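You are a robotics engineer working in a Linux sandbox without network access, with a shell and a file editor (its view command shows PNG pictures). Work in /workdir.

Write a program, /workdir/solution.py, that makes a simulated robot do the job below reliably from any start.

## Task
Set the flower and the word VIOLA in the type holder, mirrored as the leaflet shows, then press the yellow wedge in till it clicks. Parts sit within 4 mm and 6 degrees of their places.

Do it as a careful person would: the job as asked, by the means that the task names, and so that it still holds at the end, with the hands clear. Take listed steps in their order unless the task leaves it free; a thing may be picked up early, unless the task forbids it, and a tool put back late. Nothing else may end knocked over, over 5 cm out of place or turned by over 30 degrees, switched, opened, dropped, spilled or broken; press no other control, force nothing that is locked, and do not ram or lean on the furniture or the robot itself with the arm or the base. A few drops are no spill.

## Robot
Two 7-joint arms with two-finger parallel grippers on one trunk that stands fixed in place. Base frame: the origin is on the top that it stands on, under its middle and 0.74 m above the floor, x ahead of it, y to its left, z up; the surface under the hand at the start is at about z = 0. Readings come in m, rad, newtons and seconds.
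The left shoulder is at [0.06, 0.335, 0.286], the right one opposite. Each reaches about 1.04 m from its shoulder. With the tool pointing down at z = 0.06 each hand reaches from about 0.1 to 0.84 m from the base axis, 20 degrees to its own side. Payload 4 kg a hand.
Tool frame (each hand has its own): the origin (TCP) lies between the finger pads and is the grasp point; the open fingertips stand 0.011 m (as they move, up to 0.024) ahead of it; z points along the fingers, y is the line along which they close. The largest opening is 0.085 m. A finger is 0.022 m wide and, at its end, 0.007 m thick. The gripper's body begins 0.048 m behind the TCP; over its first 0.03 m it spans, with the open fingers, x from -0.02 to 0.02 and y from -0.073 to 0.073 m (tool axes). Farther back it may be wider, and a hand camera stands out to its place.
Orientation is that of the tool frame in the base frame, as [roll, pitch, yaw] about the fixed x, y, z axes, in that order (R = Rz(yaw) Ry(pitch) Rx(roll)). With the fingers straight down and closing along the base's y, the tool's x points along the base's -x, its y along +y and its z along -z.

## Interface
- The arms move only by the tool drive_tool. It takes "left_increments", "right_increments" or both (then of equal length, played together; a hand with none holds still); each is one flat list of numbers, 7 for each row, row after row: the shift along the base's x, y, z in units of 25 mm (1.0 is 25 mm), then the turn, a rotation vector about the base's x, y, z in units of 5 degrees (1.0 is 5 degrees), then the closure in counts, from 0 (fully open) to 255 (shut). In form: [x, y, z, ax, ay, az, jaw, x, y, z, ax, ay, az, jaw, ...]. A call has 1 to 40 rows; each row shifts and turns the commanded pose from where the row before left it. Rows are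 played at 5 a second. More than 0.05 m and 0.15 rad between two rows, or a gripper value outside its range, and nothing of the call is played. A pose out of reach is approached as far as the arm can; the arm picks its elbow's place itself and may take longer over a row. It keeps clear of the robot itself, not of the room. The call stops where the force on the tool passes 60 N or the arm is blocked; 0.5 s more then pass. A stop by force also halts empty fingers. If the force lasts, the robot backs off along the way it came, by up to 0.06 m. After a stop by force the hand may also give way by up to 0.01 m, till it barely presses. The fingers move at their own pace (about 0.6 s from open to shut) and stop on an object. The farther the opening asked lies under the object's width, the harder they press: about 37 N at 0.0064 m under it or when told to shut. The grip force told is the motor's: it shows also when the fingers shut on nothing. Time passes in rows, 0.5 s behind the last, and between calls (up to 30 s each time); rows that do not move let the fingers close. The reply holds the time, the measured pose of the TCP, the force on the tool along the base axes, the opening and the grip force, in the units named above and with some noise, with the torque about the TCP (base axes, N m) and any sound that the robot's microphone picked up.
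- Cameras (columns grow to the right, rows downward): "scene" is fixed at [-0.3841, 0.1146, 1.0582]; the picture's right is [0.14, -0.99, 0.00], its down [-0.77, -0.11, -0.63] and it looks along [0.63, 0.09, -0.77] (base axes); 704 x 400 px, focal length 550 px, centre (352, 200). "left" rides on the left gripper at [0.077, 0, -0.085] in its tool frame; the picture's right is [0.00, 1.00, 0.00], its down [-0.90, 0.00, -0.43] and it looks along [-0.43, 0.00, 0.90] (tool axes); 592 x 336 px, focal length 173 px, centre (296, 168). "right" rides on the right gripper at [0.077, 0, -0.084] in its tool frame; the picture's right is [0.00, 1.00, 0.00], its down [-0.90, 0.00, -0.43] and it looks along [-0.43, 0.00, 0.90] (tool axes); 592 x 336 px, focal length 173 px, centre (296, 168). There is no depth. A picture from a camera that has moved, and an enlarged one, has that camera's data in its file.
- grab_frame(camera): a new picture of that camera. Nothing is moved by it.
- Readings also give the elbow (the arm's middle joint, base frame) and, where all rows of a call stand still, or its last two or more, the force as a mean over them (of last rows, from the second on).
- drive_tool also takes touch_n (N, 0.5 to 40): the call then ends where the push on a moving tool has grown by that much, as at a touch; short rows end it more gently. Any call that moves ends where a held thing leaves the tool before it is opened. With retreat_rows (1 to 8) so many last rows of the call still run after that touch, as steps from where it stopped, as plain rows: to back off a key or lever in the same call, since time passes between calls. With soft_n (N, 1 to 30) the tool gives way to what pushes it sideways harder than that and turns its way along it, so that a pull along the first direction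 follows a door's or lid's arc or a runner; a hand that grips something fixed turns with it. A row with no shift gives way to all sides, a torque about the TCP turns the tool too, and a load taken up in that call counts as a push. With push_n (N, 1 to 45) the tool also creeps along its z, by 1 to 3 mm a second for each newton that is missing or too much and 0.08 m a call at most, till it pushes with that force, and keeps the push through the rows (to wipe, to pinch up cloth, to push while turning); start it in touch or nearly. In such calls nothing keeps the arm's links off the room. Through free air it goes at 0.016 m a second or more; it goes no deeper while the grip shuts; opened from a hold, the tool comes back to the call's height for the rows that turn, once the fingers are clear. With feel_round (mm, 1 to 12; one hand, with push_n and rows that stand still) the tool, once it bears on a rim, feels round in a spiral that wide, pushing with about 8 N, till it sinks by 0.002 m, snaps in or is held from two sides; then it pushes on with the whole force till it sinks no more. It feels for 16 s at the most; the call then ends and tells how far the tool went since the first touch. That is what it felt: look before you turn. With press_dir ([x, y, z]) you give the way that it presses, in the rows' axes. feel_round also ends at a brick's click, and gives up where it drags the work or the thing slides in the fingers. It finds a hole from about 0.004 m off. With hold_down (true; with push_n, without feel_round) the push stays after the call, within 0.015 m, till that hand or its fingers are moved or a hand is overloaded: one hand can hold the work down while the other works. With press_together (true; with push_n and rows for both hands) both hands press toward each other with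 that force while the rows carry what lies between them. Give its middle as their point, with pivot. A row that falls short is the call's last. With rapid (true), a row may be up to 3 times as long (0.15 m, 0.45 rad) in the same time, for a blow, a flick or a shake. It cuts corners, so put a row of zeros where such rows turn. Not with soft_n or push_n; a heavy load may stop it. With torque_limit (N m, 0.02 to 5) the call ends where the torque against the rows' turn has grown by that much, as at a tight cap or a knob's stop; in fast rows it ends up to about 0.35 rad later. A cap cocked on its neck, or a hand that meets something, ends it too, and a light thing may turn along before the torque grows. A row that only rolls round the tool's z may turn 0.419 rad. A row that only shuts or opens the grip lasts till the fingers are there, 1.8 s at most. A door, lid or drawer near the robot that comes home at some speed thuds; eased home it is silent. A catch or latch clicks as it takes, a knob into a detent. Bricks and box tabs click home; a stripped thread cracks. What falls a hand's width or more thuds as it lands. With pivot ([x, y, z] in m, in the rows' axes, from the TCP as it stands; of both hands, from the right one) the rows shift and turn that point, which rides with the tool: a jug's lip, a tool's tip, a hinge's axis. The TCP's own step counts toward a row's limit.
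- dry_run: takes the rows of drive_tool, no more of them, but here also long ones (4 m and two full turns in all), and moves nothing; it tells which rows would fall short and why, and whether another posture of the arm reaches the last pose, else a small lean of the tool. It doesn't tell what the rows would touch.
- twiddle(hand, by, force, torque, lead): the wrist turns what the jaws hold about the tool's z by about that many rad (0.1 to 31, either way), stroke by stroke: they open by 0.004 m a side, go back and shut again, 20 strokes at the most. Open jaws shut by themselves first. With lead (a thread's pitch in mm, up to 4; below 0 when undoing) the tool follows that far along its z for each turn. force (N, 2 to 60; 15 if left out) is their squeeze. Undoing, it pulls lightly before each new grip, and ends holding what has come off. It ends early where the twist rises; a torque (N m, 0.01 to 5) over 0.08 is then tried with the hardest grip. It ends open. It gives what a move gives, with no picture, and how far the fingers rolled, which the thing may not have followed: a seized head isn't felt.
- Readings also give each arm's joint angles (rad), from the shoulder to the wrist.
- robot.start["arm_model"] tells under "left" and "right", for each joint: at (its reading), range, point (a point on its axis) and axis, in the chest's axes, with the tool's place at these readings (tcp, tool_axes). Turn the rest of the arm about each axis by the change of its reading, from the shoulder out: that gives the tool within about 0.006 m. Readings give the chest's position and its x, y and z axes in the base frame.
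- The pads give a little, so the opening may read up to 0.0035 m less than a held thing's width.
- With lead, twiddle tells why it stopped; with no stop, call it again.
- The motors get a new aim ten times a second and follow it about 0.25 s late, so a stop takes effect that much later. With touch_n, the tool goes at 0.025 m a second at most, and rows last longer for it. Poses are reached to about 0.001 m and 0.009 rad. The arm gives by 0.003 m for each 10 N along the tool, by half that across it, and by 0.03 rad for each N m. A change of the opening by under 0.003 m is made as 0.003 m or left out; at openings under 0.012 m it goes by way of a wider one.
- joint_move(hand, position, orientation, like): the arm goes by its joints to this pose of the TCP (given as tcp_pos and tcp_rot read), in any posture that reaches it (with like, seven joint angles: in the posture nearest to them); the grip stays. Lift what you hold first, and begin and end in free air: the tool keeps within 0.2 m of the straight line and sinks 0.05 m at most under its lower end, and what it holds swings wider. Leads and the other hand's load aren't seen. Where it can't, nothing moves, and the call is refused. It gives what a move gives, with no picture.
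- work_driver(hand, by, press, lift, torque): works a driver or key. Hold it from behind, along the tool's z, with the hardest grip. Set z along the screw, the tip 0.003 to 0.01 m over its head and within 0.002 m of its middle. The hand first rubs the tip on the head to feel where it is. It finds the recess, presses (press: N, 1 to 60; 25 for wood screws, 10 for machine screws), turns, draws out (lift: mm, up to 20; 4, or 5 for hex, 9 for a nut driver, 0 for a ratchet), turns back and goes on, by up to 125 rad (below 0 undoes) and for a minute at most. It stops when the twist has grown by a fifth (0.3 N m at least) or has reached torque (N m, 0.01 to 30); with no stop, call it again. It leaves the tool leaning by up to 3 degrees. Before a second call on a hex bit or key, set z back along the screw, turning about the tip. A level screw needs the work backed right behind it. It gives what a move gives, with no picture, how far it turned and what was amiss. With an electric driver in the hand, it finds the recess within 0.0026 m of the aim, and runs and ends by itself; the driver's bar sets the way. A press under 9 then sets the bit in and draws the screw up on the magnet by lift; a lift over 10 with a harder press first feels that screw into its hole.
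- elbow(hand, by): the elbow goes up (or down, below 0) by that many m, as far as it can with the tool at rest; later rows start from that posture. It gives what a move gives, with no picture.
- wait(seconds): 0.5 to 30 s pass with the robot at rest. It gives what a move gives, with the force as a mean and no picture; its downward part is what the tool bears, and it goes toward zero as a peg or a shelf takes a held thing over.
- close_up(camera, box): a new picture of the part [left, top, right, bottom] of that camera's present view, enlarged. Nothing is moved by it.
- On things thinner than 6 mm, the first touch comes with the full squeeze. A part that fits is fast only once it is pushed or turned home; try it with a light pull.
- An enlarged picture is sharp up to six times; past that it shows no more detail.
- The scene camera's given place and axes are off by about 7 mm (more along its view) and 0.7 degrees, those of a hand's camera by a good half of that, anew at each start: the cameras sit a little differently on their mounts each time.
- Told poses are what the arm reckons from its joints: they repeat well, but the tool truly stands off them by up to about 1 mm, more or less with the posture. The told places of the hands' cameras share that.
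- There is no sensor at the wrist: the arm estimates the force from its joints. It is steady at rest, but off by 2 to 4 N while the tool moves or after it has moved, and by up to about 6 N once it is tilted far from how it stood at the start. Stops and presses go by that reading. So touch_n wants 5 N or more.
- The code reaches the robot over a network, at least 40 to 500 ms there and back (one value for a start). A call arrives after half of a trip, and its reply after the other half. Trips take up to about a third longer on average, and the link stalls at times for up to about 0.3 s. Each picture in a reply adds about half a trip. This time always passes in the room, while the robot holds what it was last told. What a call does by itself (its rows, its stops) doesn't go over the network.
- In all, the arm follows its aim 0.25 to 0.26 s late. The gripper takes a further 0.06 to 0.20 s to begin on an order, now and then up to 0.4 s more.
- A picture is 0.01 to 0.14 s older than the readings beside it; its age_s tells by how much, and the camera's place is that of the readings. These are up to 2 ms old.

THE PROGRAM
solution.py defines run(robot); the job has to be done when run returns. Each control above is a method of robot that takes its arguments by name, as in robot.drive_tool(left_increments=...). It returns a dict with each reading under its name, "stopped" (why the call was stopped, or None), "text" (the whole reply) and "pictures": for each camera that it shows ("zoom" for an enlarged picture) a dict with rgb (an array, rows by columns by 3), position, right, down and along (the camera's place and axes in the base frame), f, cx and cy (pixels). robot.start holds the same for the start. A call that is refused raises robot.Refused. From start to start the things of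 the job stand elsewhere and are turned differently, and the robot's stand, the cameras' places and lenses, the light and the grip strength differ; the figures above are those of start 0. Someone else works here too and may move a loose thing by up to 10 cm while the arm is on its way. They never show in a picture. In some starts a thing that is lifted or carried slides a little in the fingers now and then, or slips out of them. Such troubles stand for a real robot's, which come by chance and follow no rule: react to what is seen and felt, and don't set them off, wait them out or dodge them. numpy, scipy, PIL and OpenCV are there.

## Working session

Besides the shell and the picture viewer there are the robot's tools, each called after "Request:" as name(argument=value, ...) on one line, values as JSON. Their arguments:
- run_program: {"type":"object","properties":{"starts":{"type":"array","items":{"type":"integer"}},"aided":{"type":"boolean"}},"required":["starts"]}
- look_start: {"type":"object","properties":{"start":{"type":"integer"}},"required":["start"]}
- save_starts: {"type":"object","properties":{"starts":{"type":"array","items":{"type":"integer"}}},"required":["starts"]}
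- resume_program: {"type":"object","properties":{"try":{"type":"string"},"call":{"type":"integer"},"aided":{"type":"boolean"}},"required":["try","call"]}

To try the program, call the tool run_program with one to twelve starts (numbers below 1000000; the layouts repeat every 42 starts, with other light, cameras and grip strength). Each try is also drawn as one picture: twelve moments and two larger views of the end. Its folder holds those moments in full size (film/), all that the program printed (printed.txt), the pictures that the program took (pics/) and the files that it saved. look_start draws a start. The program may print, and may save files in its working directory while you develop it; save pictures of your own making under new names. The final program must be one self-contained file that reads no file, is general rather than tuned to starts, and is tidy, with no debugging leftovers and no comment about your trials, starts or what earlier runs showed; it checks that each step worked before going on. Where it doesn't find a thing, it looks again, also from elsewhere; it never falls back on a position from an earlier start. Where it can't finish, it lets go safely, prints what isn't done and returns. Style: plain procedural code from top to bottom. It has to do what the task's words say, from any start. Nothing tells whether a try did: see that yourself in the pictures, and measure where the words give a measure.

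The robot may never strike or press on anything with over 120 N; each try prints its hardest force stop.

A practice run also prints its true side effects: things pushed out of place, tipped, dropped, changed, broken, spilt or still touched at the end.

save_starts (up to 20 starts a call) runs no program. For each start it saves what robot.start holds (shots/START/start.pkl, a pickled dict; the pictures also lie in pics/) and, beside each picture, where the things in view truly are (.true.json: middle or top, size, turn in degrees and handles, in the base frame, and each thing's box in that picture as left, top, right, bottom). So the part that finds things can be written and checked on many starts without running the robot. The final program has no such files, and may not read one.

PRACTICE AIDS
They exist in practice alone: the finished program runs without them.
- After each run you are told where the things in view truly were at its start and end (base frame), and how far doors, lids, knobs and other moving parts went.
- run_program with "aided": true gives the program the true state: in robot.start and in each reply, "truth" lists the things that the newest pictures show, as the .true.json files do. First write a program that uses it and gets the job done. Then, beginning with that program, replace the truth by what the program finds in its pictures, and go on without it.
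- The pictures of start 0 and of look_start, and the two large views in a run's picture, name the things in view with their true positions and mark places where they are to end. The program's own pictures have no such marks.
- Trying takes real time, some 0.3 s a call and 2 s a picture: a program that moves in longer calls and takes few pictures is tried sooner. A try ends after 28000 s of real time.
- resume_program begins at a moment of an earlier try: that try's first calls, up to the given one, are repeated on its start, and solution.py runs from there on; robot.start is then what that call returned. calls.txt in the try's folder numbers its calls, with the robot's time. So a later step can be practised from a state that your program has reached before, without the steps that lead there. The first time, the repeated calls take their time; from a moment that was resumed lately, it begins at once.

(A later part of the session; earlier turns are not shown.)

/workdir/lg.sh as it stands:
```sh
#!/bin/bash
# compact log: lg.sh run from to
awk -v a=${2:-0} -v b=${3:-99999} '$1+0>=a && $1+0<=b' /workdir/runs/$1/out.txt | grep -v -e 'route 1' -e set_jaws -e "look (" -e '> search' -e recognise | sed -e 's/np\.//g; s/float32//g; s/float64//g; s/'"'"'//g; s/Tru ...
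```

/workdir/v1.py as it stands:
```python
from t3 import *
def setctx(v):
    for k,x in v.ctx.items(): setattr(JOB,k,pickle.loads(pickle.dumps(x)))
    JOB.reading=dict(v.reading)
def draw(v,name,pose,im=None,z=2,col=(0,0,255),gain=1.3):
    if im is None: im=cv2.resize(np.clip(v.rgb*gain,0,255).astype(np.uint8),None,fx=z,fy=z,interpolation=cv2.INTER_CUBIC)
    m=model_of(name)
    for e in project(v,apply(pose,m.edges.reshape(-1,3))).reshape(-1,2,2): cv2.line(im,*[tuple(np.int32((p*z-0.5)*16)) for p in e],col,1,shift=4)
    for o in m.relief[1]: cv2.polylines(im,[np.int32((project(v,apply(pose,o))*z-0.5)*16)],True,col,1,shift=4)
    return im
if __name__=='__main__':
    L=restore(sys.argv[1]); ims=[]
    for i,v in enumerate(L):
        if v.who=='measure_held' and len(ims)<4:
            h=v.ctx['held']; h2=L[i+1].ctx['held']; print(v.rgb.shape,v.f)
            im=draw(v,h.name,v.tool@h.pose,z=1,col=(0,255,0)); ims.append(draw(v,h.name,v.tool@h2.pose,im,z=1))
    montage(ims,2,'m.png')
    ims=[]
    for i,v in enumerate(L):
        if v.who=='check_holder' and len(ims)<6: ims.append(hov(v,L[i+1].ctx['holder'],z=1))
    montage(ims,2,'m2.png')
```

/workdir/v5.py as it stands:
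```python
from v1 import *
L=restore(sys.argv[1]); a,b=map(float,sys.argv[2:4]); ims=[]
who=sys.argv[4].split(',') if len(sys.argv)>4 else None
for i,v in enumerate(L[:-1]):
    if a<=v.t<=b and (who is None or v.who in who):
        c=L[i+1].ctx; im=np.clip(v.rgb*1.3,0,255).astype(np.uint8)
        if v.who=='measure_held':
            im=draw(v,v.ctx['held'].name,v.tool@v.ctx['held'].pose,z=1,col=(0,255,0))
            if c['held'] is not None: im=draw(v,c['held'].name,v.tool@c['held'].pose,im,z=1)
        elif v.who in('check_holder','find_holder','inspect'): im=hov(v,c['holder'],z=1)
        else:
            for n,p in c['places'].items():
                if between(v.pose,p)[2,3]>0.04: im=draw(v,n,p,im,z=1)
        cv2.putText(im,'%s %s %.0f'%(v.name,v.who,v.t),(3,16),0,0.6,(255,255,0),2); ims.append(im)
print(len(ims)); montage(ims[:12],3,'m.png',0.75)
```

Request:
run_program(starts=[8,9,13,14,15,16,17,18,21,23,24,25], aided=true)

```text
start 8: the program ran to its end; ended at 447 s after 280 calls; force stops 0; side effects: none; picture: runs/020_start8/film.png
truly, at the start (base frame, m): type holder middle [0.275, -0.108, 0.014], turned 137.0 degrees; flower block middle [0.243, 0.113, 0.013], turned -128.0 degrees; letter v block middle [0.042, -0.075, 0.013], turned 117.0 degrees; letter o block middle [0.256, 0.176, 0.013], turned 24.0 degrees; letter l block middle [0.245, -0.296, 0.013], turned 70.0 degrees; letter a block middle [0.224, 0.051, 0.013], turned 118.0 degrees; leaflet middle [0.539, -0.152, 0.133], turned -94.0 degrees; letter t block middle [0.178, 0.14, 0.013], turned -86.0 degrees
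truly, at the end (base frame, m): type holder middle [0.275, -0.108, 0.014], turned 137.0 degrees; flower block middle [0.234, -0.07, 0.029], turned 137.0 degrees; letter v block middle [0.249, -0.084, 0.029], turned 137.0 degrees; letter i block middle [0.262, -0.095, 0.029], turned 137.0 degrees; letter o block middle [0.275, -0.107, 0.029], turned -43.0 degrees; letter l block middle [0.29, -0.121, 0.029], turned 136.0 degrees; letter a block middle [0.304, -0.134, 0.029], turned 136.0 degrees; yellow wedge middle [0.319, -0.148, 0.031], turned -45.0 degrees
The line is set and the wedge has clicked.

start 9: the program ran to its end; ended at 372 s after 210 calls; force stops 0; side effects: none; picture: runs/020_start9/film.png
truly, at the start (base frame, m): type holder middle [0.184, -0.004, 0.014], turned -78.0 degrees; flower block middle [0.385, 0.264, 0.013], turned 57.0 degrees; letter v block middle [0.022, 0.091, 0.013], turned 117.0 degrees; letter i block middle [0.268, -0.159, 0.013], turned -36.0 degrees; letter o block middle [0.082, -0.043, 0.013], turned -65.0 degrees; letter l block middle [0.317, -0.173, 0.013], turned -84.0 degrees; letter a block middle [0.012, -0.121, 0.013], turned 179.0 degrees; yellow wedge middle [0.045, 0.177, 0.008], turned 152.0 degrees; leaflet middle [0.547, -0.023, 0.133], turned -92.0 degrees; letter f block middle [0.178, -0.18, 0.013], turned -96.0 degrees; letter t block middle [0.178, 0.24, 0.013], turned -86.0 degrees
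truly, at the end (base frame, m): type holder middle [0.184, -0.004, 0.014], turned -78.0 degrees; flower block middle [0.196, -0.059, 0.029], turned -78.0 degrees; letter v block middle [0.192, -0.038, 0.029], turned -79.0 degrees; letter i block middle [0.188, -0.022, 0.029], turned -79.0 degrees; letter o block middle [0.185, -0.005, 0.029], turned -79.0 degrees; letter l block middle [0.181, 0.015, 0.029], turned -79.0 degrees; letter a block middle [0.177, 0.034, 0.029], turned -80.0 degrees; yellow wedge middle [0.173, 0.054, 0.031], turned 102.0 degrees
The line is set and the wedge has clicked.

start 13: the program ran to its end; ended at 463 s after 288 calls; force stops 0; side effects: none; picture: runs/020_start13/film.png
truly, at the start (base frame, m): type holder middle [0.188, 0.08, 0.014], turned -90.0 degrees; flower block middle [0.257, 0.054, 0.013], turned 15.0 degrees; letter v block middle [0.336, 0.23, 0.013], turned 173.0 degrees; letter i block middle [0.108, 0.014, 0.013], turned 176.0 degrees; letter o block middle [0.219, 0.246, 0.013], turned 80.0 degrees; letter l block middle [0.369, -0.05, 0.013], turned 4.0 degrees; letter a block middle [0.263, -0.106, 0.013], turned 10.0 degrees; yellow wedge middle [0.208, 0.359, 0.008], turned 0.0 degrees; leaflet middle [0.544, -0.004, 0.133], turned -104.0 degrees; letter f block middle [0.178, -0.13, 0.013], turned -96.0 degrees
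truly, at the end (base frame, m): type holder middle [0.188, 0.08, 0.014], turned -90.0 degrees; flower block middle [0.188, 0.024, 0.029], turned -90.0 degrees; letter v block middle [0.188, 0.045, 0.029], turned -90.0 degrees; letter i block middle [0.188, 0.062, 0.029], turned 90.0 degrees; letter o block middle [0.188, 0.079, 0.029], turned 90.0 degrees; letter l block middle [0.188, 0.099, 0.029], turned -90.0 degrees; letter a block middle [0.188, 0.119, 0.029], turned -90.0 degrees; yellow wedge middle [0.188, 0.139, 0.031], turned -90.0 degrees
The line is set and the wedge has clicked.

start 14: the program ran to its end; ended at 338 s after 203 calls; force stops 0; side effects: none; picture: runs/020_start14/film.png
truly, at the start (base frame, m): type holder middle [0.323, 0.131, 0.014], turned 135.0 degrees; flower block middle [0.386, 0.292, 0.013], turned 26.0 degrees; letter v block middle [0.46, 0.157, 0.013], turned -28.0 degrees; letter i block middle [0.292, 0.265, 0.013], turned -72.0 degrees; letter o block middle [0.311, 0.323, 0.013], turned 112.0 degrees; letter l block middle [0.366, 0.204, 0.013], turned -150.0 degrees; letter a block middle [0.217, 0.086, 0.013], turned 9.0 degrees; yellow wedge middle [0.159, 0.326, 0.008], turned -96.0 degrees; letter t block middle [0.437, 0.397, 0.013], turned -131.0 degrees; leaflet middle [0.622, 0.022, 0.133], turned -135.0 degrees; letter f block middle [0.14, 0.1, 0.013], turned -141.0 degrees
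truly, at the end (base frame, m): type holder middle [0.323, 0.131, 0.014], turned 135.0 degrees; flower block middle [0.284, 0.171, 0.029], turned 135.0 degrees; letter v block middle [0.299, 0.156, 0.029], turned 135.0 degrees; letter i block middle [0.31, 0.144, 0.029], turned -45.0 degrees; letter o block middle [0.323, 0.132, 0.029], turned 135.0 degrees; letter l block middle [0.337, 0.117, 0.029], turned 135.0 degrees; letter a block middle [0.351, 0.104, 0.029], turned 135.0 degrees; yellow wedge middle [0.159, 0.326, 0.008], turned -96.0 degrees
Not done, because the wedge cannot be reached. Still to set: wedge.

start 15: the program ran to its end; ended at 305 s after 208 calls; force stops 0; side effects: none; picture: runs/020_start15/film.png
truly, at the start (base frame, m): type holder middle [0.235, 0.151, 0.014], turned -100.0 degrees; flower block middle [0.231, 0.312, 0.013], turned -90.0 degrees; letter v block middle [0.373, 0.227, 0.013], turned 104.0 degrees; letter i block middle [0.413, 0.133, 0.013], turned -35.0 degrees; letter o block middle [0.32, 0.161, 0.013], turned -76.0 degrees; letter l block middle [0.125, 0.114, 0.013], turned -45.0 degrees; letter a block middle [0.403, 0.268, 0.013], turned -88.0 degrees; yellow wedge middle [0.343, 0.021, 0.008], turned 21.0 degrees; leaflet middle [0.581, 0.139, 0.133], turned -95.0 degrees; letter f block middle [0.228, -0.03, 0.013], turned -96.0 degrees; letter t block middle [0.228, 0.39, 0.013], turned -86.0 degrees
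truly, at the end (base frame, m): type holder middle [0.235, 0.151, 0.014], turned -100.0 degrees; flower block middle [0.226, 0.095, 0.029], turned -100.0 degrees; letter v block middle [0.229, 0.116, 0.029], turned -100.0 degrees; letter i block middle [0.232, 0.133, 0.029], turned -100.0 degrees; letter o block middle [0.235, 0.15, 0.029], turned -100.0 degrees; letter l block middle [0.238, 0.17, 0.029], turned -100.0 degrees; letter a block middle [0.242, 0.189, 0.029], turned -100.0 degrees; yellow wedge middle [0.245, 0.209, 0.031], turned -100.0 degrees
The line is set and the wedge has clicked.

start 16: the program ran to its end; ended at 296 s after 259 calls; force stops 0; side effects: none; picture: runs/020_start16/film.png
truly, at the start (base frame, m): type holder middle [0.265, -0.193, 0.014], turned -172.0 degrees; flower block middle [0.133, 0.113, 0.013], turned 0.0 degrees; letter v block middle [0.366, 0.15, 0.013], turned -119.0 degrees; letter i block middle [0.296, -0.347, 0.013], turned -100.0 degrees; letter o block middle [0.066, -0.204, 0.013], turned -66.0 degrees; letter l block middle [0.194, 0.032, 0.013], turned -116.0 degrees; letter a block middle [0.241, -0.052, 0.013], turned 115.0 degrees; yellow wedge middle [0.303, 0.023, 0.008], turned -71.0 degrees; leaflet middle [0.506, -0.103, 0.133], turned -93.0 degrees
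truly, at the end (base frame, m): type holder middle [0.265, -0.193, 0.014], turned -172.0 degrees; flower block middle [0.211, -0.201, 0.029], turned -172.0 degrees; letter v block middle [0.366, 0.15, 0.013], turned -119.0 degrees; letter i block middle [0.296, -0.347, 0.013], turned -100.0 degrees; letter o block middle [0.066, -0.204, 0.013], turned -66.0 degrees; letter l block middle [0.194, 0.032, 0.013], turned -116.0 degrees; letter a block middle [0.241, -0.052, 0.013], turned 115.0 degrees; yellow wedge middle [0.303, 0.023, 0.008], turned -71.0 degrees
Not done, because the flower could not be set. Still to set: flower, V, I, O, L, A, wedge.

start 17: the program ran to its end; ended at 360 s after 226 calls; force stops 0; side effects: none; picture: runs/020_start17/film.png
truly, at the start (base frame, m): type holder middle [0.19, -0.045, 0.014], turned 88.0 degrees; flower block middle [0.301, -0.034, 0.013], turned -117.0 degrees; letter v block middle [0.334, 0.217, 0.013], turned -59.0 degrees; letter i block middle [0.271, -0.161, 0.013], turned 102.0 degrees; letter o block middle [0.154, 0.104, 0.013], turned -43.0 degrees; letter l block middle [0.344, 0.145, 0.013], turned -151.0 degrees; letter a block middle [0.032, 0.102, 0.013], turned -81.0 degrees; yellow wedge middle [0.258, 0.177, 0.008], turned -149.0 degrees; leaflet middle [0.567, -0.035, 0.133], turned -91.0 degrees; letter f block middle [0.178, -0.18, 0.013], turned -96.0 degrees; letter t block middle [0.178, 0.24, 0.013], turned -86.0 degrees
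truly, at the end (base frame, m): type holder middle [0.19, -0.045, 0.014], turned 88.0 degrees; flower block middle [0.191, 0.012, 0.029], turned 88.0 degrees; letter v block middle [0.191, -0.01, 0.029], turned 88.0 degrees; letter i block middle [0.19, -0.026, 0.029], turned 88.0 degrees; letter o block middle [0.19, -0.044, 0.029], turned -92.0 degrees; letter l block middle [0.189, -0.064, 0.029], turned 88.0 degrees; letter a block middle [0.188, -0.083, 0.029], turned 88.0 degrees; yellow wedge middle [0.188, -0.104, 0.031], turned 88.0 degrees
The line is set and the wedge has clicked.

start 18: the program ran to its end; ended at 315 s after 211 calls; force stops 0; side effects: none; picture: runs/020_start18/film.png
truly, at the start (base frame, m): type holder middle [0.377, -0.077, 0.014], turned -172.0 degrees; flower block middle [0.291, -0.229, 0.013], turned -148.0 degrees; letter v block middle [0.316, 0.188, 0.013], turned 58.0 degrees; letter i block middle [0.18, 0.056, 0.013], turned -144.0 degrees; letter o block middle [0.239, 0.056, 0.013], turned -118.0 degrees; letter l block middle [0.437, 0.122, 0.013], turned -168.0 degrees; letter a block middle [0.069, -0.066, 0.013], turned 85.0 degrees; yellow wedge middle [0.385, 0.182, 0.008], turned 40.0 degrees; leaflet middle [0.597, -0.055, 0.133], turned -90.0 degrees; letter t block middle [0.228, 0.19, 0.013], turned -86.0 degrees; letter f block middle [0.228, -0.23, 0.013], turned -96.0 degrees
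truly, at the end (base frame, m): type holder middle [0.377, -0.077, 0.014], turned -172.0 degrees; flower block middle [0.321, -0.085, 0.029], turned -172.0 degrees; letter v block middle [0.342, -0.082, 0.029], turned -172.0 degrees; letter i block middle [0.359, -0.08, 0.029], turned -172.0 degrees; letter o block middle [0.376, -0.077, 0.029], turned -172.0 degrees; letter l block middle [0.396, -0.075, 0.029], turned -172.0 degrees; letter a block middle [0.415, -0.072, 0.029], turned -172.0 degrees; yellow wedge middle [0.436, -0.069, 0.031], turned -173.0 degrees
The line is set and the wedge has clicked.

start 21: the program ran to its end; ended at 369 s after 202 calls; force stops 0; side effects: none; picture: runs/020_start21/film.png
truly, at the start (base frame, m): type holder middle [0.263, -0.137, 0.014], turned -93.0 degrees; flower block middle [0.438, -0.097, 0.013], turned 0.0 degrees; letter v block middle [0.148, 0.16, 0.013], turned 81.0 degrees; letter i block middle [0.39, -0.259, 0.013], turned -131.0 degrees; letter o block middle [0.193, 0.002, 0.013], turned -97.0 degrees; letter l block middle [0.393, -0.205, 0.013], turned -47.0 degrees; letter a block middle [0.185, -0.074, 0.013], turned -77.0 degrees; yellow wedge middle [0.332, 0.2, 0.008], turned -175.0 degrees; leaflet middle [0.644, -0.043, 0.133], turned -88.0 degrees; letter t block middle [0.228, 0.09, 0.013], turned -86.0 degrees
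truly, at the end (base frame, m): type holder middle [0.263, -0.137, 0.014], turned -93.0 degrees; flower block middle [0.26, -0.193, 0.029], turned -93.0 degrees; letter v block middle [0.261, -0.172, 0.029], turned -93.0 degrees; letter i block middle [0.262, -0.155, 0.029], turned -93.0 degrees; letter o block middle [0.263, -0.138, 0.029], turned -93.0 degrees; letter l block middle [0.265, -0.118, 0.029], turned -93.0 degrees; letter a block middle [0.266, -0.098, 0.029], turned -92.0 degrees; yellow wedge middle [0.267, -0.078, 0.031], turned -91.0 degrees
The line is set and the wedge has clicked.

start 23: the program ran to its end; ended at 300 s after 207 calls; force stops 0; side effects: none; picture: runs/020_start23/film.png
truly, at the start (base frame, m): type holder middle [0.283, -0.116, 0.014], turned 94.0 degrees; flower block middle [0.182, -0.276, 0.013], turned -172.0 degrees; letter v block middle [0.387, -0.172, 0.013], turned 78.0 degrees; letter i block middle [0.392, -0.119, 0.013], turned 168.0 degrees; letter o block middle [0.122, -0.005, 0.013], turned 157.0 degrees; letter l block middle [0.346, -0.347, 0.013], turned 179.0 degrees; letter a block middle [0.177, -0.224, 0.013], turned -13.0 degrees; yellow wedge middle [0.429, -0.015, 0.008], turned -117.0 degrees; leaflet middle [0.643, -0.153, 0.133], turned -92.0 degrees; letter f block middle [0.228, -0.33, 0.013], turned -96.0 degrees
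truly, at the end (base frame, m): type holder middle [0.283, -0.116, 0.014], turned 94.0 degrees; flower block middle [0.279, -0.06, 0.029], turned 94.0 degrees; letter v block middle [0.28, -0.081, 0.029], turned 94.0 degrees; letter i block middle [0.281, -0.098, 0.029], turned -86.0 degrees; letter o block middle [0.283, -0.115, 0.029], turned 94.0 degrees; letter l block middle [0.283, -0.136, 0.029], turned 94.0 degrees; letter a block middle [0.285, -0.155, 0.029], turned 94.0 degrees; yellow wedge middle [0.286, -0.175, 0.031], turned 94.0 degrees
The line is set and the wedge has clicked.

start 24: the program ran to its end; ended at 301 s after 205 calls; force stops 0; side effects: none; picture: runs/020_start24/film.png
truly, at the start (base frame, m): type holder middle [0.314, 0.283, 0.014], turned -129.0 degrees; flower block middle [0.202, 0.348, 0.013], turned 67.0 degrees; letter v block middle [0.263, 0.438, 0.013], turned 123.0 degrees; letter i block middle [0.402, 0.205, 0.013], turned 53.0 degrees; letter o block middle [0.307, 0.14, 0.013], turned 154.0 degrees; letter l block middle [0.3, 0.399, 0.013], turned -93.0 degrees; letter a block middle [0.171, 0.166, 0.013], turned 67.0 degrees; yellow wedge middle [0.352, 0.192, 0.008], turned 136.0 degrees; leaflet middle [0.602, 0.003, 0.133], turned -142.0 degrees; letter t block middle [0.437, 0.397, 0.013], turned -131.0 degrees; letter f block middle [0.14, 0.1, 0.013], turned -141.0 degrees
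truly, at the end (base frame, m): type holder middle [0.314, 0.283, 0.014], turned -129.0 degrees; flower block middle [0.279, 0.239, 0.029], turned -129.0 degrees; letter v block middle [0.292, 0.256, 0.029], turned -129.0 degrees; letter i block middle [0.303, 0.269, 0.029], turned 51.0 degrees; letter o block middle [0.314, 0.282, 0.029], turned -129.0 degrees; letter l block middle [0.327, 0.298, 0.029], turned -129.0 degrees; letter a block middle [0.339, 0.313, 0.029], turned -129.0 degrees; yellow wedge middle [0.352, 0.329, 0.031], turned 50.0 degrees
The line is set and the wedge has clicked.

start 25: the program ran to its end; ended at 331 s after 227 calls; force stops 0; side effects: none; picture: runs/020_start25/film.png
truly, at the start (base frame, m): type holder middle [0.179, 0.001, 0.014], turned 174.0 degrees; flower block middle [0.249, -0.215, 0.013], turned 72.0 degrees; letter v block middle [0.243, 0.121, 0.013], turned -26.0 degrees; letter i block middle [0.255, -0.086, 0.013], turned -130.0 degrees; letter o block middle [0.28, -0.147, 0.013], turned 118.0 degrees; letter l block middle [0.209, -0.116, 0.013], turned 167.0 degrees; letter a block middle [0.174, -0.216, 0.013], turned -164.0 degrees; yellow wedge middle [0.321, 0.15, 0.008], turned -34.0 degrees; leaflet middle [0.566, -0.133, 0.133], turned -81.0 degrees; letter t block middle [0.178, 0.14, 0.013], turned -86.0 degrees; letter f block middle [0.178, -0.28, 0.013], turned -96.0 degrees
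truly, at the end (base frame, m): type holder middle [0.179, 0.001, 0.014], turned 174.0 degrees; flower block middle [0.123, 0.007, 0.029], turned 174.0 degrees; letter v block middle [0.144, 0.005, 0.029], turned 175.0 degrees; letter i block middle [0.161, 0.003, 0.029], turned 175.0 degrees; letter o block middle [0.178, 0.001, 0.029], turned 175.0 degrees; letter l block middle [0.198, -0.001, 0.029], turned 175.0 degrees; letter a block middle [0.217, -0.003, 0.029], turned 175.0 degrees; yellow wedge middle [0.238, -0.005, 0.031], turned 175.0 degrees
The line is set and the wedge has clicked.
```

```bash
cd /workdir; python sm.py 020 | sed -E 's/>inspect( ok\([^)]*\)){7}/>inspect7/'
```

```text
020_start8  fr0:-1.0/2.26 Vl0:-0.2/-0.0
  109:I[l 0] h-0.4 ok(-0.65) NOPLAN
  151:O[r 0] notake 170:[r 0] notake 170:[r 0] h-0.3 ok(-0.33) Ll0:-0.2/-0.32 Al0:-0.0/-0.32
  260:w[l 50>-40] SLIP notravel nodown 294:[l -40>50] h2.4 331:[r 0] SLIP notake 352:[l -40>50] h4.9 394:[r 0] slid(0.0,-3.5,3) h0.9 ok(0.0) >press_wedge {['heard: snap']} >inspect7 >let_go END t446.6 cpu53
020_start9  fl0:-0.7/0.0 Vr0:-0.9/-0.33 Il0:-0.6/-0.32 Ol-20:-0.4/-0.74 Ll0:0.2/0.0 Al0:-0.1/-0.33
  271:w[l 50>-40] h-0.7 318:[r 0] h1.0 ok(0.0) >press_wedge {['heard: snap']} >inspect7 >let_go END t371.8 cpu25
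020_start13 
  26:f[l 0] notake 59:[l 0] notake 59:[l 0] h-0.4 ok(-0.32)
  92:V[r 0] SLIP notake 113:[r 0] h-0.8 ok(-0.34) Ir10:-0.3/-0.32 Or0:-0.2/-0.66 Lr0:1.9/-0.66
  244:A[r 10] SLIP notravel noseat 272:[l -40>50] h1.2 314:[r 0] h-0.8 ok(-0.0)
  360:w[r 0>0] SLIP notravel nodown 378:[r -40>50] REFUSED h0.0 416:[r 10] h1.2 ok(0.0) >press_wedge {['heard: snap']} >inspect7 >let_go END t462.6 cpu38
020_start14  fr0:-0.9/0.66 Vr0:-1.0/0.01
  106:I[r 0] slid(0.0,0.0,6) h0.3 ok(0.0) Or0:-0.5/0.0 Ll0:-0.5/0.01 Ar0:-0.9/-0.0
  237:w[l 50>-40] {["left hand out of reach, approached as far as the} {["left hand out of reach, approached as far as the} {["left hand out of reach, approached as far as the} notake NOPLAN 271:[l 50>-40] {["left hand out of reach, approached as far as the} {["left hand out of reach, approached as far as the} {["left hand out of reach, approached as far as the} notake NOPLAN 302:[l 50>-40] {["left hand out of reach, approached as far as the} {["left hand out of reach, approached as far as the} {["left hand out of reach, approached as far as the} notake NOPLAN >let_go END t338.1 cpu29
020_start15  fr0:-0.6/-0.65 Vr0:-0.4/0.0 Ir0:-0.5/0.0 Or0:0.1/-0.32 Lr0:0.2/-0.33 Ar0:-0.2/-0.32
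  207:w[l 50>-40] DQ h-0.2 254:[r 0] h0.5 ok(0.0) >press_wedge {['heard: snap']} >inspect7 >let_go END t305.2 cpu23
020_start16 
  24:f[r -10] h-0.1 MISFIT(6.56) NOPLAN 80:[l 0] notake 91:[l 0] notake 103:[l 0] notake 112:[l 0] notake 122:[l 0] notake 132:[l 0] notake 141:[l 0] notake 149:[l 0] notake 159:[l 0] notake 168:[l 0] notake 179:[l 0] notake 188:[l 0] notake 198:[l 0] notake 208:[l 0] notake 216:[l 0] notake 216:[l 0] notake 216:[l 0] notake 216:[l 0] notake 216:[l 0] notake 216:[l 0] notake 216:[l 0] notake 216:[l 0] notake 216:[l 0] notake 216:[l 0] notake 216:[l 0] notake 216:[l 0] notake 216:[l 0] notake 216:[l 0] notake >let_go END t296.1 cpu108
020_start17 
  26:f[r 0] notake 54:[r 0] notake 55:[r 0] h-1.2 ok(-0.0) Vr0:0.6/-0.33 Il0:-1.0/0.0 Or0:0.2/-0.33 Ll0:-0.2/-0.33 Ar0:-0.6/0.32
  272:w[l -40>50] DQ slid(-2.5,-0.0,9) h0.8 318:[l 0] h0.3 ok(0.0) >press_wedge {['heard: snap']} >inspect7 >let_go END t360.3 cpu26
020_start18  fl0:-0.6/-0.32 Vr0:-1.0/-0.65 Ir0:-0.1/-0.0 Or0:-0.4/-0.33 Lr0:-0.1/0.0 Al0:-0.0/0.33
  223:w[r 50>-40] h-1.3 269:[r 0] h0.3 ok(0.0) >press_wedge {['heard: snap']} >inspect7 >let_go END t315.4 cpu25
020_start21  fl0:-0.1/-0.33 Vr10:-0.1/-0.0 Ir0:0.7/-0.65 Ol0:-0.2/0.0 Ll0:-0.5/-1.95 Al0:-0.0/-0.32
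  276:w[l -40>50] h1.5 317:[l 0] h1.0 ok(0.0) >press_wedge {['heard: snap']} >inspect7 >let_go END t368.5 cpu30
020_start23  {['left hand out of reach, approached as far as the} fl-10:-0.8/0.35 Vr0:-0.2/-0.32 Ir0:-0.2/-0.32 Or0:0.2/-0.0 Lr0:-0.4/-0.33 Al0:-0.3/0.0
  221:w[l -40>50] h1.9 262:[l 0] h0.8 ok(0.0) >press_wedge {['heard: snap']} >inspect7 >let_go END t300.2 cpu26
020_start24  fr0:-1.0/0.33 Vl-20:-0.0/0.0 Il0:-1.0/-0.33
  133:O[l 0] slid(0.5,-3.0,-0) h-1.0 ok(-0.33) Ll-10:-1.6/0.36 Ar-10:0.3/0.35
  221:w[l -40>50] h0.8 262:[l 10] h0.9 ok(0.0) >press_wedge {['heard: snap']} >inspect7 >let_go END t300.8 cpu20
020_start25  fl0:0.2/2.62 Vr0:-0.4/-0.0 Ir0:-0.1/-0.01 Ol0:-0.7/-0.97 Ll0:0.4/0.0 Al0:-0.4/-0.0
  220:w[l 0>0] h-0.3 243:[r -40>50] h1.9 281:[l 0] h0.4 ok(0.0) >press_wedge {['heard: snap']} >inspect7 >let_go END t331.4 cpu28
```

```bash
cd /workdir && W=300 ./lg.sh 020_start14 237 272 | cut -c1-260; echo; W=200 ./lg.sh 020_start16 20 104; grep -h TEXT runs/020_start23/out.txt | head -3; OMP_NUM_THREADS=1 python v5.py 020_start16 20 95 find_holder,check_holder,set_part,look_again
```

```text
 237.1 seat True 
 237.1 seen_set (A, True, [0.87, -0.0, 0.3], TE(0.2 0.6|-0.0) z14.0) 
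 237.1 plan (wedge, left, STAGE, 28, 50, -40, (159.9 327.2 7.8|-96.8 -90.0 0.0), (400.0 250.0 14.8|0.0 0.0 90.0), 5.3) cpu 3.9
 237.1 route 2 
 246.9 travel (r, True, [0.0, -0.3, 0.0, 1.2, 0.0, 1.7, 0.0], (341.3 -329.3 618.3|-179.8 -31.2 0.0)) 
 256.9 travel (l, True, [-0.84, 0.68, 0.34, 2.43, -0.47, 1.02, -2.94], (161.5 340.9 105.3|-179.8 -50.1 -97.1)) 
 256.9 identify [159.0, 327.0] True None [(wedge, (158.9 325.7 7.8|-96.8 -90.0 0.0), 0.97, TE(-0.1 -0.3|-0.8) z8.0)]
 256.9    TEXT drive_tool ["left hand out of reach, approached as far as the arm can: row 2 (row 2: the arm would meet the robots body; short by 0.016 m and 0.0 rad)"]
 258.7    TEXT drive_tool ["left hand out of reach, approached as far as the arm can: row 1 (row 1: the arm would meet the robots body; short by 0.005 m and 0.0 rad)"]
 259.5 drive (l, z25.3, err, [1.2, 1.2, 65.8], F, [1.0, -1.3, 1.7], gap, 0.037, , {touch_n: 7}) 
 259.5    TEXT drive_tool ["left hand out of reach, approached as far as the arm can: row 1 (row 1: the arm would meet the robots body; short by 0.014 m and 0.0 rad)"]
 260.4 take (wedge, False) 
 260.4 plan NOPLAN 
 261.5 travel (r, True, [0.0, -0.3, 0.0, 1.2, 0.0, 1.7, 0.0], (341.6 -329.0 618.0|-179.9 -31.1 0.2)) 
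 271.4 travel (l, True, [0.0, -0.1, 0.0, 1.35, 0.0, 1.9, 0.0], (313.3 328.7 493.7|179.9 0.6 0.0)) 
 271.4 fit_holder (True, [0.63, 56.67, 58.0], (324.0 132.7 -0.0|-0.0 -0.0 135.2), TE(1.0 1.7|0.2) z14.0) 
 271.4 fit_holder (True, [0.6, 57.22, 58.0], (323.9 132.6 -0.0|-0.0 -0.0 135.0), TE(0.9 1.6|0.0) z14.0) 
 271.4 identify [161.0, 327.0] True None [(wedge, (159.6 327.1 7.8|-97.0 -90.0 0.0), 0.94, TE(0.6 1.1|-1.0) z8.0)]
 271.4 plan (wedge, left, STAGE, 28, 50, -40, (159.6 327.1 7.8|-97.0 -90.0 0.0), (400.0 250.0 14.8|0.0 0.0 90.0), 5.3) cpu 3.5

  21.6 travel (l, True, [0.0, -0.1, 0.0, 1.35, 0.0, 1.9, 0.0], (313.8 328.1 493.4|-180.0 0.6 -0.2)) 
  21.6 calibrate (right, True, (-7.4 0.6 -9.5|0.3 0.2 0.2)) 
  23.7 travel (r, True, [0.0, -0.1, 0.0, 1.35, 0.0, 1.9, 0.0], (314.0 -328.3 493.7|179.9 0.4 0.1)) 
  23.7 fit_holder (True, [0.82, 8.38, 10.0], (277.6 -187.8 -0.0|-0.0 0.0 -172.8), TE(12.6 5.2|-0.8) z14.0) 
  23.7 fit_holder (True, [0.83, 7.65, 10.0], (277.6 -187.8 -0.0|-0.0 0.0 -172.8), TE(12.6 5.2|-0.8) z14.0) 
  23.7 identify [306.0, 28.0] True None [(wedge, (305.2 24.7 7.8|-70.6 -90.0 0.0), 0.89, TE(2.2 1.7|0.4) z8.0)]
  23.7 identify [369.0, 151.0] False None [(V, (368.4 151.8 11.8|-0.0 -0.0 -119.8), 0.75, TE(2.4 1.8|-0.8) z13.0)]
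  23.7 identify [136.0, 116.0] False None [(flower, (135.4 115.7 11.8|-0.0 0.0 -0.0), 0.75, TE(2.4 2.7|-0.0) z13.0)]
  23.7 identify [181.0, 142.0] False None [(T, (180.8 141.9 11.8|-0.0 -0.0 -86.2), 0.62, )]
  23.7 identify [197.0, 35.0] False None [(L, (197.3 35.1 11.8|-0.0 -0.0 -117.2), 0.66, TE(3.3 3.1|-1.2) z13.0)]
  23.7 identify [98.0, -847.0] True None []
  23.7 identify [97.0, -753.0] True None []
  23.7 identify [-4.0, -745.0] False None []
  23.7 identify [242.0, -50.0] False None [(A, (241.5 -50.1 11.8|0.0 -0.0 116.0), 0.8, TE(0.5 1.9|1.0) z13.0)]
  23.7 identify [67.0, -203.0] False None [(O, (66.7 -202.3 11.8|0.0 -0.0 114.4), 0.75, TE(0.7 1.7|0.4) z13.0)]
  23.7 identify [179.0, -278.0] False None [(F, (178.5 -278.2 11.8|-0.0 0.0 -96.3), 0.81, )]
  23.7 identify [296.0, -345.0] False None [(I, (296.2 -345.4 11.8|0.0 0.0 81.4), 0.76, TE(0.2 1.6|1.4) z13.0)]
  23.7 identify [184.0, -198.0] True None []
  23.7 plan (flower, right, sets, 28, -10, -10, (135.4 115.7 11.8|-0.0 0.0 -0.0), (222.0 -194.9 28.0|-0.0 0.0 -172.8), 2.8) 
  37.9 travel (l, True, [0.0, -0.3, 0.0, 1.2, 0.0, 1.7, 0.0], (341.7 328.4 617.8|179.8 -30.9 0.1)) 
  43.6 travel (r, True, [1.53, 0.56, 0.0, 1.79, 0.24, 0.8, 1.44], (130.8 115.6 116.8|-180.0 10.2 179.9)) 
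  43.6 identify [132.0, 113.0] False None [(flower, (132.0 112.9 11.8|0.0 -0.0 0.0), 0.91, TE(-1.0 -0.1|0.0) z13.0)]
  43.6 identify [176.0, 140.0] False None [(T, (177.0 139.2 11.8|0.0 -0.0 -86.8), 0.95, TE(-1.0 -0.8|-0.8) z13.0)]
  48.2 drive (r, z37.3, err, [0.2, -0.2, 0.1], F, [1.8, 2.5, 0.1], gap, 0.0371, , {touch_n: 7}) 
  51.3 take (flower, True) 
  51.3 travel (l, True, [0.0, -0.3, 0.0, 1.2, 0.0, 1.7, 0.0], (341.7 328.4 617.8|179.8 -30.8 0.1)) 
  57.9 travel (r, True, [0.57, 0.2, 0.0, 2.34, -0.11, 0.76, -0.36], (225.7 -194.5 133.8|180.0 10.0 7.1)) 
  57.9 measure_held ([0.83, (0.5 0.0 -0.0|-0.0 0.0 -0.0)], TE(0.1 -0.1|0.0) z109.0) 
  57.9 fit_holder (True, [0.82, 5.81, 10.0], (273.6 -192.2 -0.0|0.0 0.0 -172.2), TE(8.6 0.8|-0.2) z14.0) 
  62.8 drive (r, z44.6, err, [-0.3, 0.1, 8.9], F, [-0.4, 2.1, 1.1], gap, 0.028, STOP, {touch_n: 6}) 
  62.8 lower -0.1 
  67.1 drive (r, z54.2, err, [0.6, 0.8, 0.3], F, [1.0, -0.3, -0.4], gap, 0.028, , {touch_n: 6}) 
  70.2 seat True 
  70.2 seen_set (flower, False, [0.88, 6.56, -1.4], TE(8.6 0.8|-0.2) z14.0) 
  70.2 identify [107.0, -728.0] True None []
  70.2 identify [14.0, -731.0] False None []
  70.2 identify [215.0, -200.0] False None [(flower, (214.6 -199.5 26.8|170.9 90.0 0.0), 0.78, TE(4.6 0.5|1.1) z29.0)]
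  70.2 plan NOPLAN 
  78.4 travel (r, True, [0.0, -0.3, 0.0, 1.2, 0.0, 1.7, 0.0], (340.8 -328.4 618.2|180.0 -31.1 0.0)) 
  79.7 travel (l, True, [0.0, -0.1, 0.0, 1.35, 0.0, 1.9, 0.0], (313.8 328.2 493.9|179.9 0.5 0.1)) 
  79.7 fit_holder (True, [0.81, 10.0, 10.0], (277.1 -187.7 -0.0|-0.0 0.0 -172.8), TE(12.1 5.3|-0.8) z14.0) 
  79.7 fit_holder (True, [0.81, 10.0, 10.0], (277.1 -187.7 -0.0|-0.0 0.0 -172.8), TE(12.1 5.3|-0.8) z14.0) 
  79.7 identify [3.0, -742.0] False None []
  79.7 identify [111.0, -708.0] True None []
  79.7 identify [219.0, -215.0] False None [(flower, (215.9 -185.1 38.7|0.0 0.0 -172.8), 0.71, TE(5.9 14.9|-0.8) z29.0)]
  79.7 plan (flower, left, sets, 28, 0, 0, (215.9 -185.1 38.7|0.0 0.0 -172.8), (221.5 -194.8 28.0|-0.0 0.0 -172.8), 1.0) 
  85.1 travel (r, True, [0.0, -0.3, 0.0, 1.2, 0.0, 1.7, 0.0], (341.2 -328.1 617.8|179.9 -31.0 0.1)) 
  90.6 travel (l, True, [1.27, 0.69, 0.0, 1.41, -0.0, 1.04, -1.4], (215.2 -185.1 141.8|-179.8 0.0 7.4)) 
  90.6 identify [218.0, -204.0] False None [(flower, (215.1 -197.6 38.8|-0.0 0.0 -171.8), 0.76, TE(5.1 2.4|0.2) z29.0)]
  90.6 take (flower, False) 
  90.6 plan (flower, left, sets, 28, 0, 0, (215.1 -197.6 38.8|-0.0 0.0 -171.8), (221.5 -194.8 28.0|-0.0 0.0 -172.8), 0.6) 
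  90.6 travel (r, True, [0.0, -0.3, 0.0, 1.2, 0.0, 1.7, 0.0], (341.2 -328.2 617.7|179.9 -31.0 0.1)) 
  93.0 travel (l, True, [1.28, 0.71, -0.0, 1.37, 0.0, 1.07, -1.43], (215.0 -197.9 142.5|-179.9 0.0 8.3)) 
  93.0 identify [183.0, -204.0] True None []
  93.0 identify [218.0, -200.0] False None [(flower, (215.1 -199.4 38.7|-0.0 -0.0 -173.0), 0.77, TE(5.1 0.6|-1.0) z29.0)]
  98.4 drive (l, z62.7, err, [0.3, 0.3, -0.0], F, [-0.2, -1.8, -0.1], gap, 0.0364, , {touch_n: 7}) 
 102.9 take (flower, False) cpu 2.1
 102.9 plan (flower, left, sets, 28, 0, 0, (215.1 -199.4 38.7|-0.0 -0.0 -173.0), (221.5 -194.8 28.0|-0.0 0.0 -172.8), 0.6) 
 102.9 travel (r, True, [0.0, -0.3, 0.0, 1.2, 0.0, 1.7, 0.0], (341.2 -328.1 617.7|179.9 -31.0 0.1)) 
 102.9 travel (l, True, [1.28, 0.72, -0.0, 1.36, 0.0, 1.07, -1.41], (215.0 -199.9 143.1|179.9 0.1 6.9)) 
 102.9 identify [218.0, -199.0] False None [(flower, (215.3 -200.1 38.7|0.0 -0.0 -170.1), 0.76, TE(4.3 -0.1|1.9) z29.0)]
   0.0    TEXT drive_tool ['left hand out of reach, approached as far as the arm can: row 4 (row 4: joint 6 at its end (1 is at the shoulder); short by 0.005 m and 0.0 rad)']
 287.5    TEXT drive_tool ['heard: snap']
7
```

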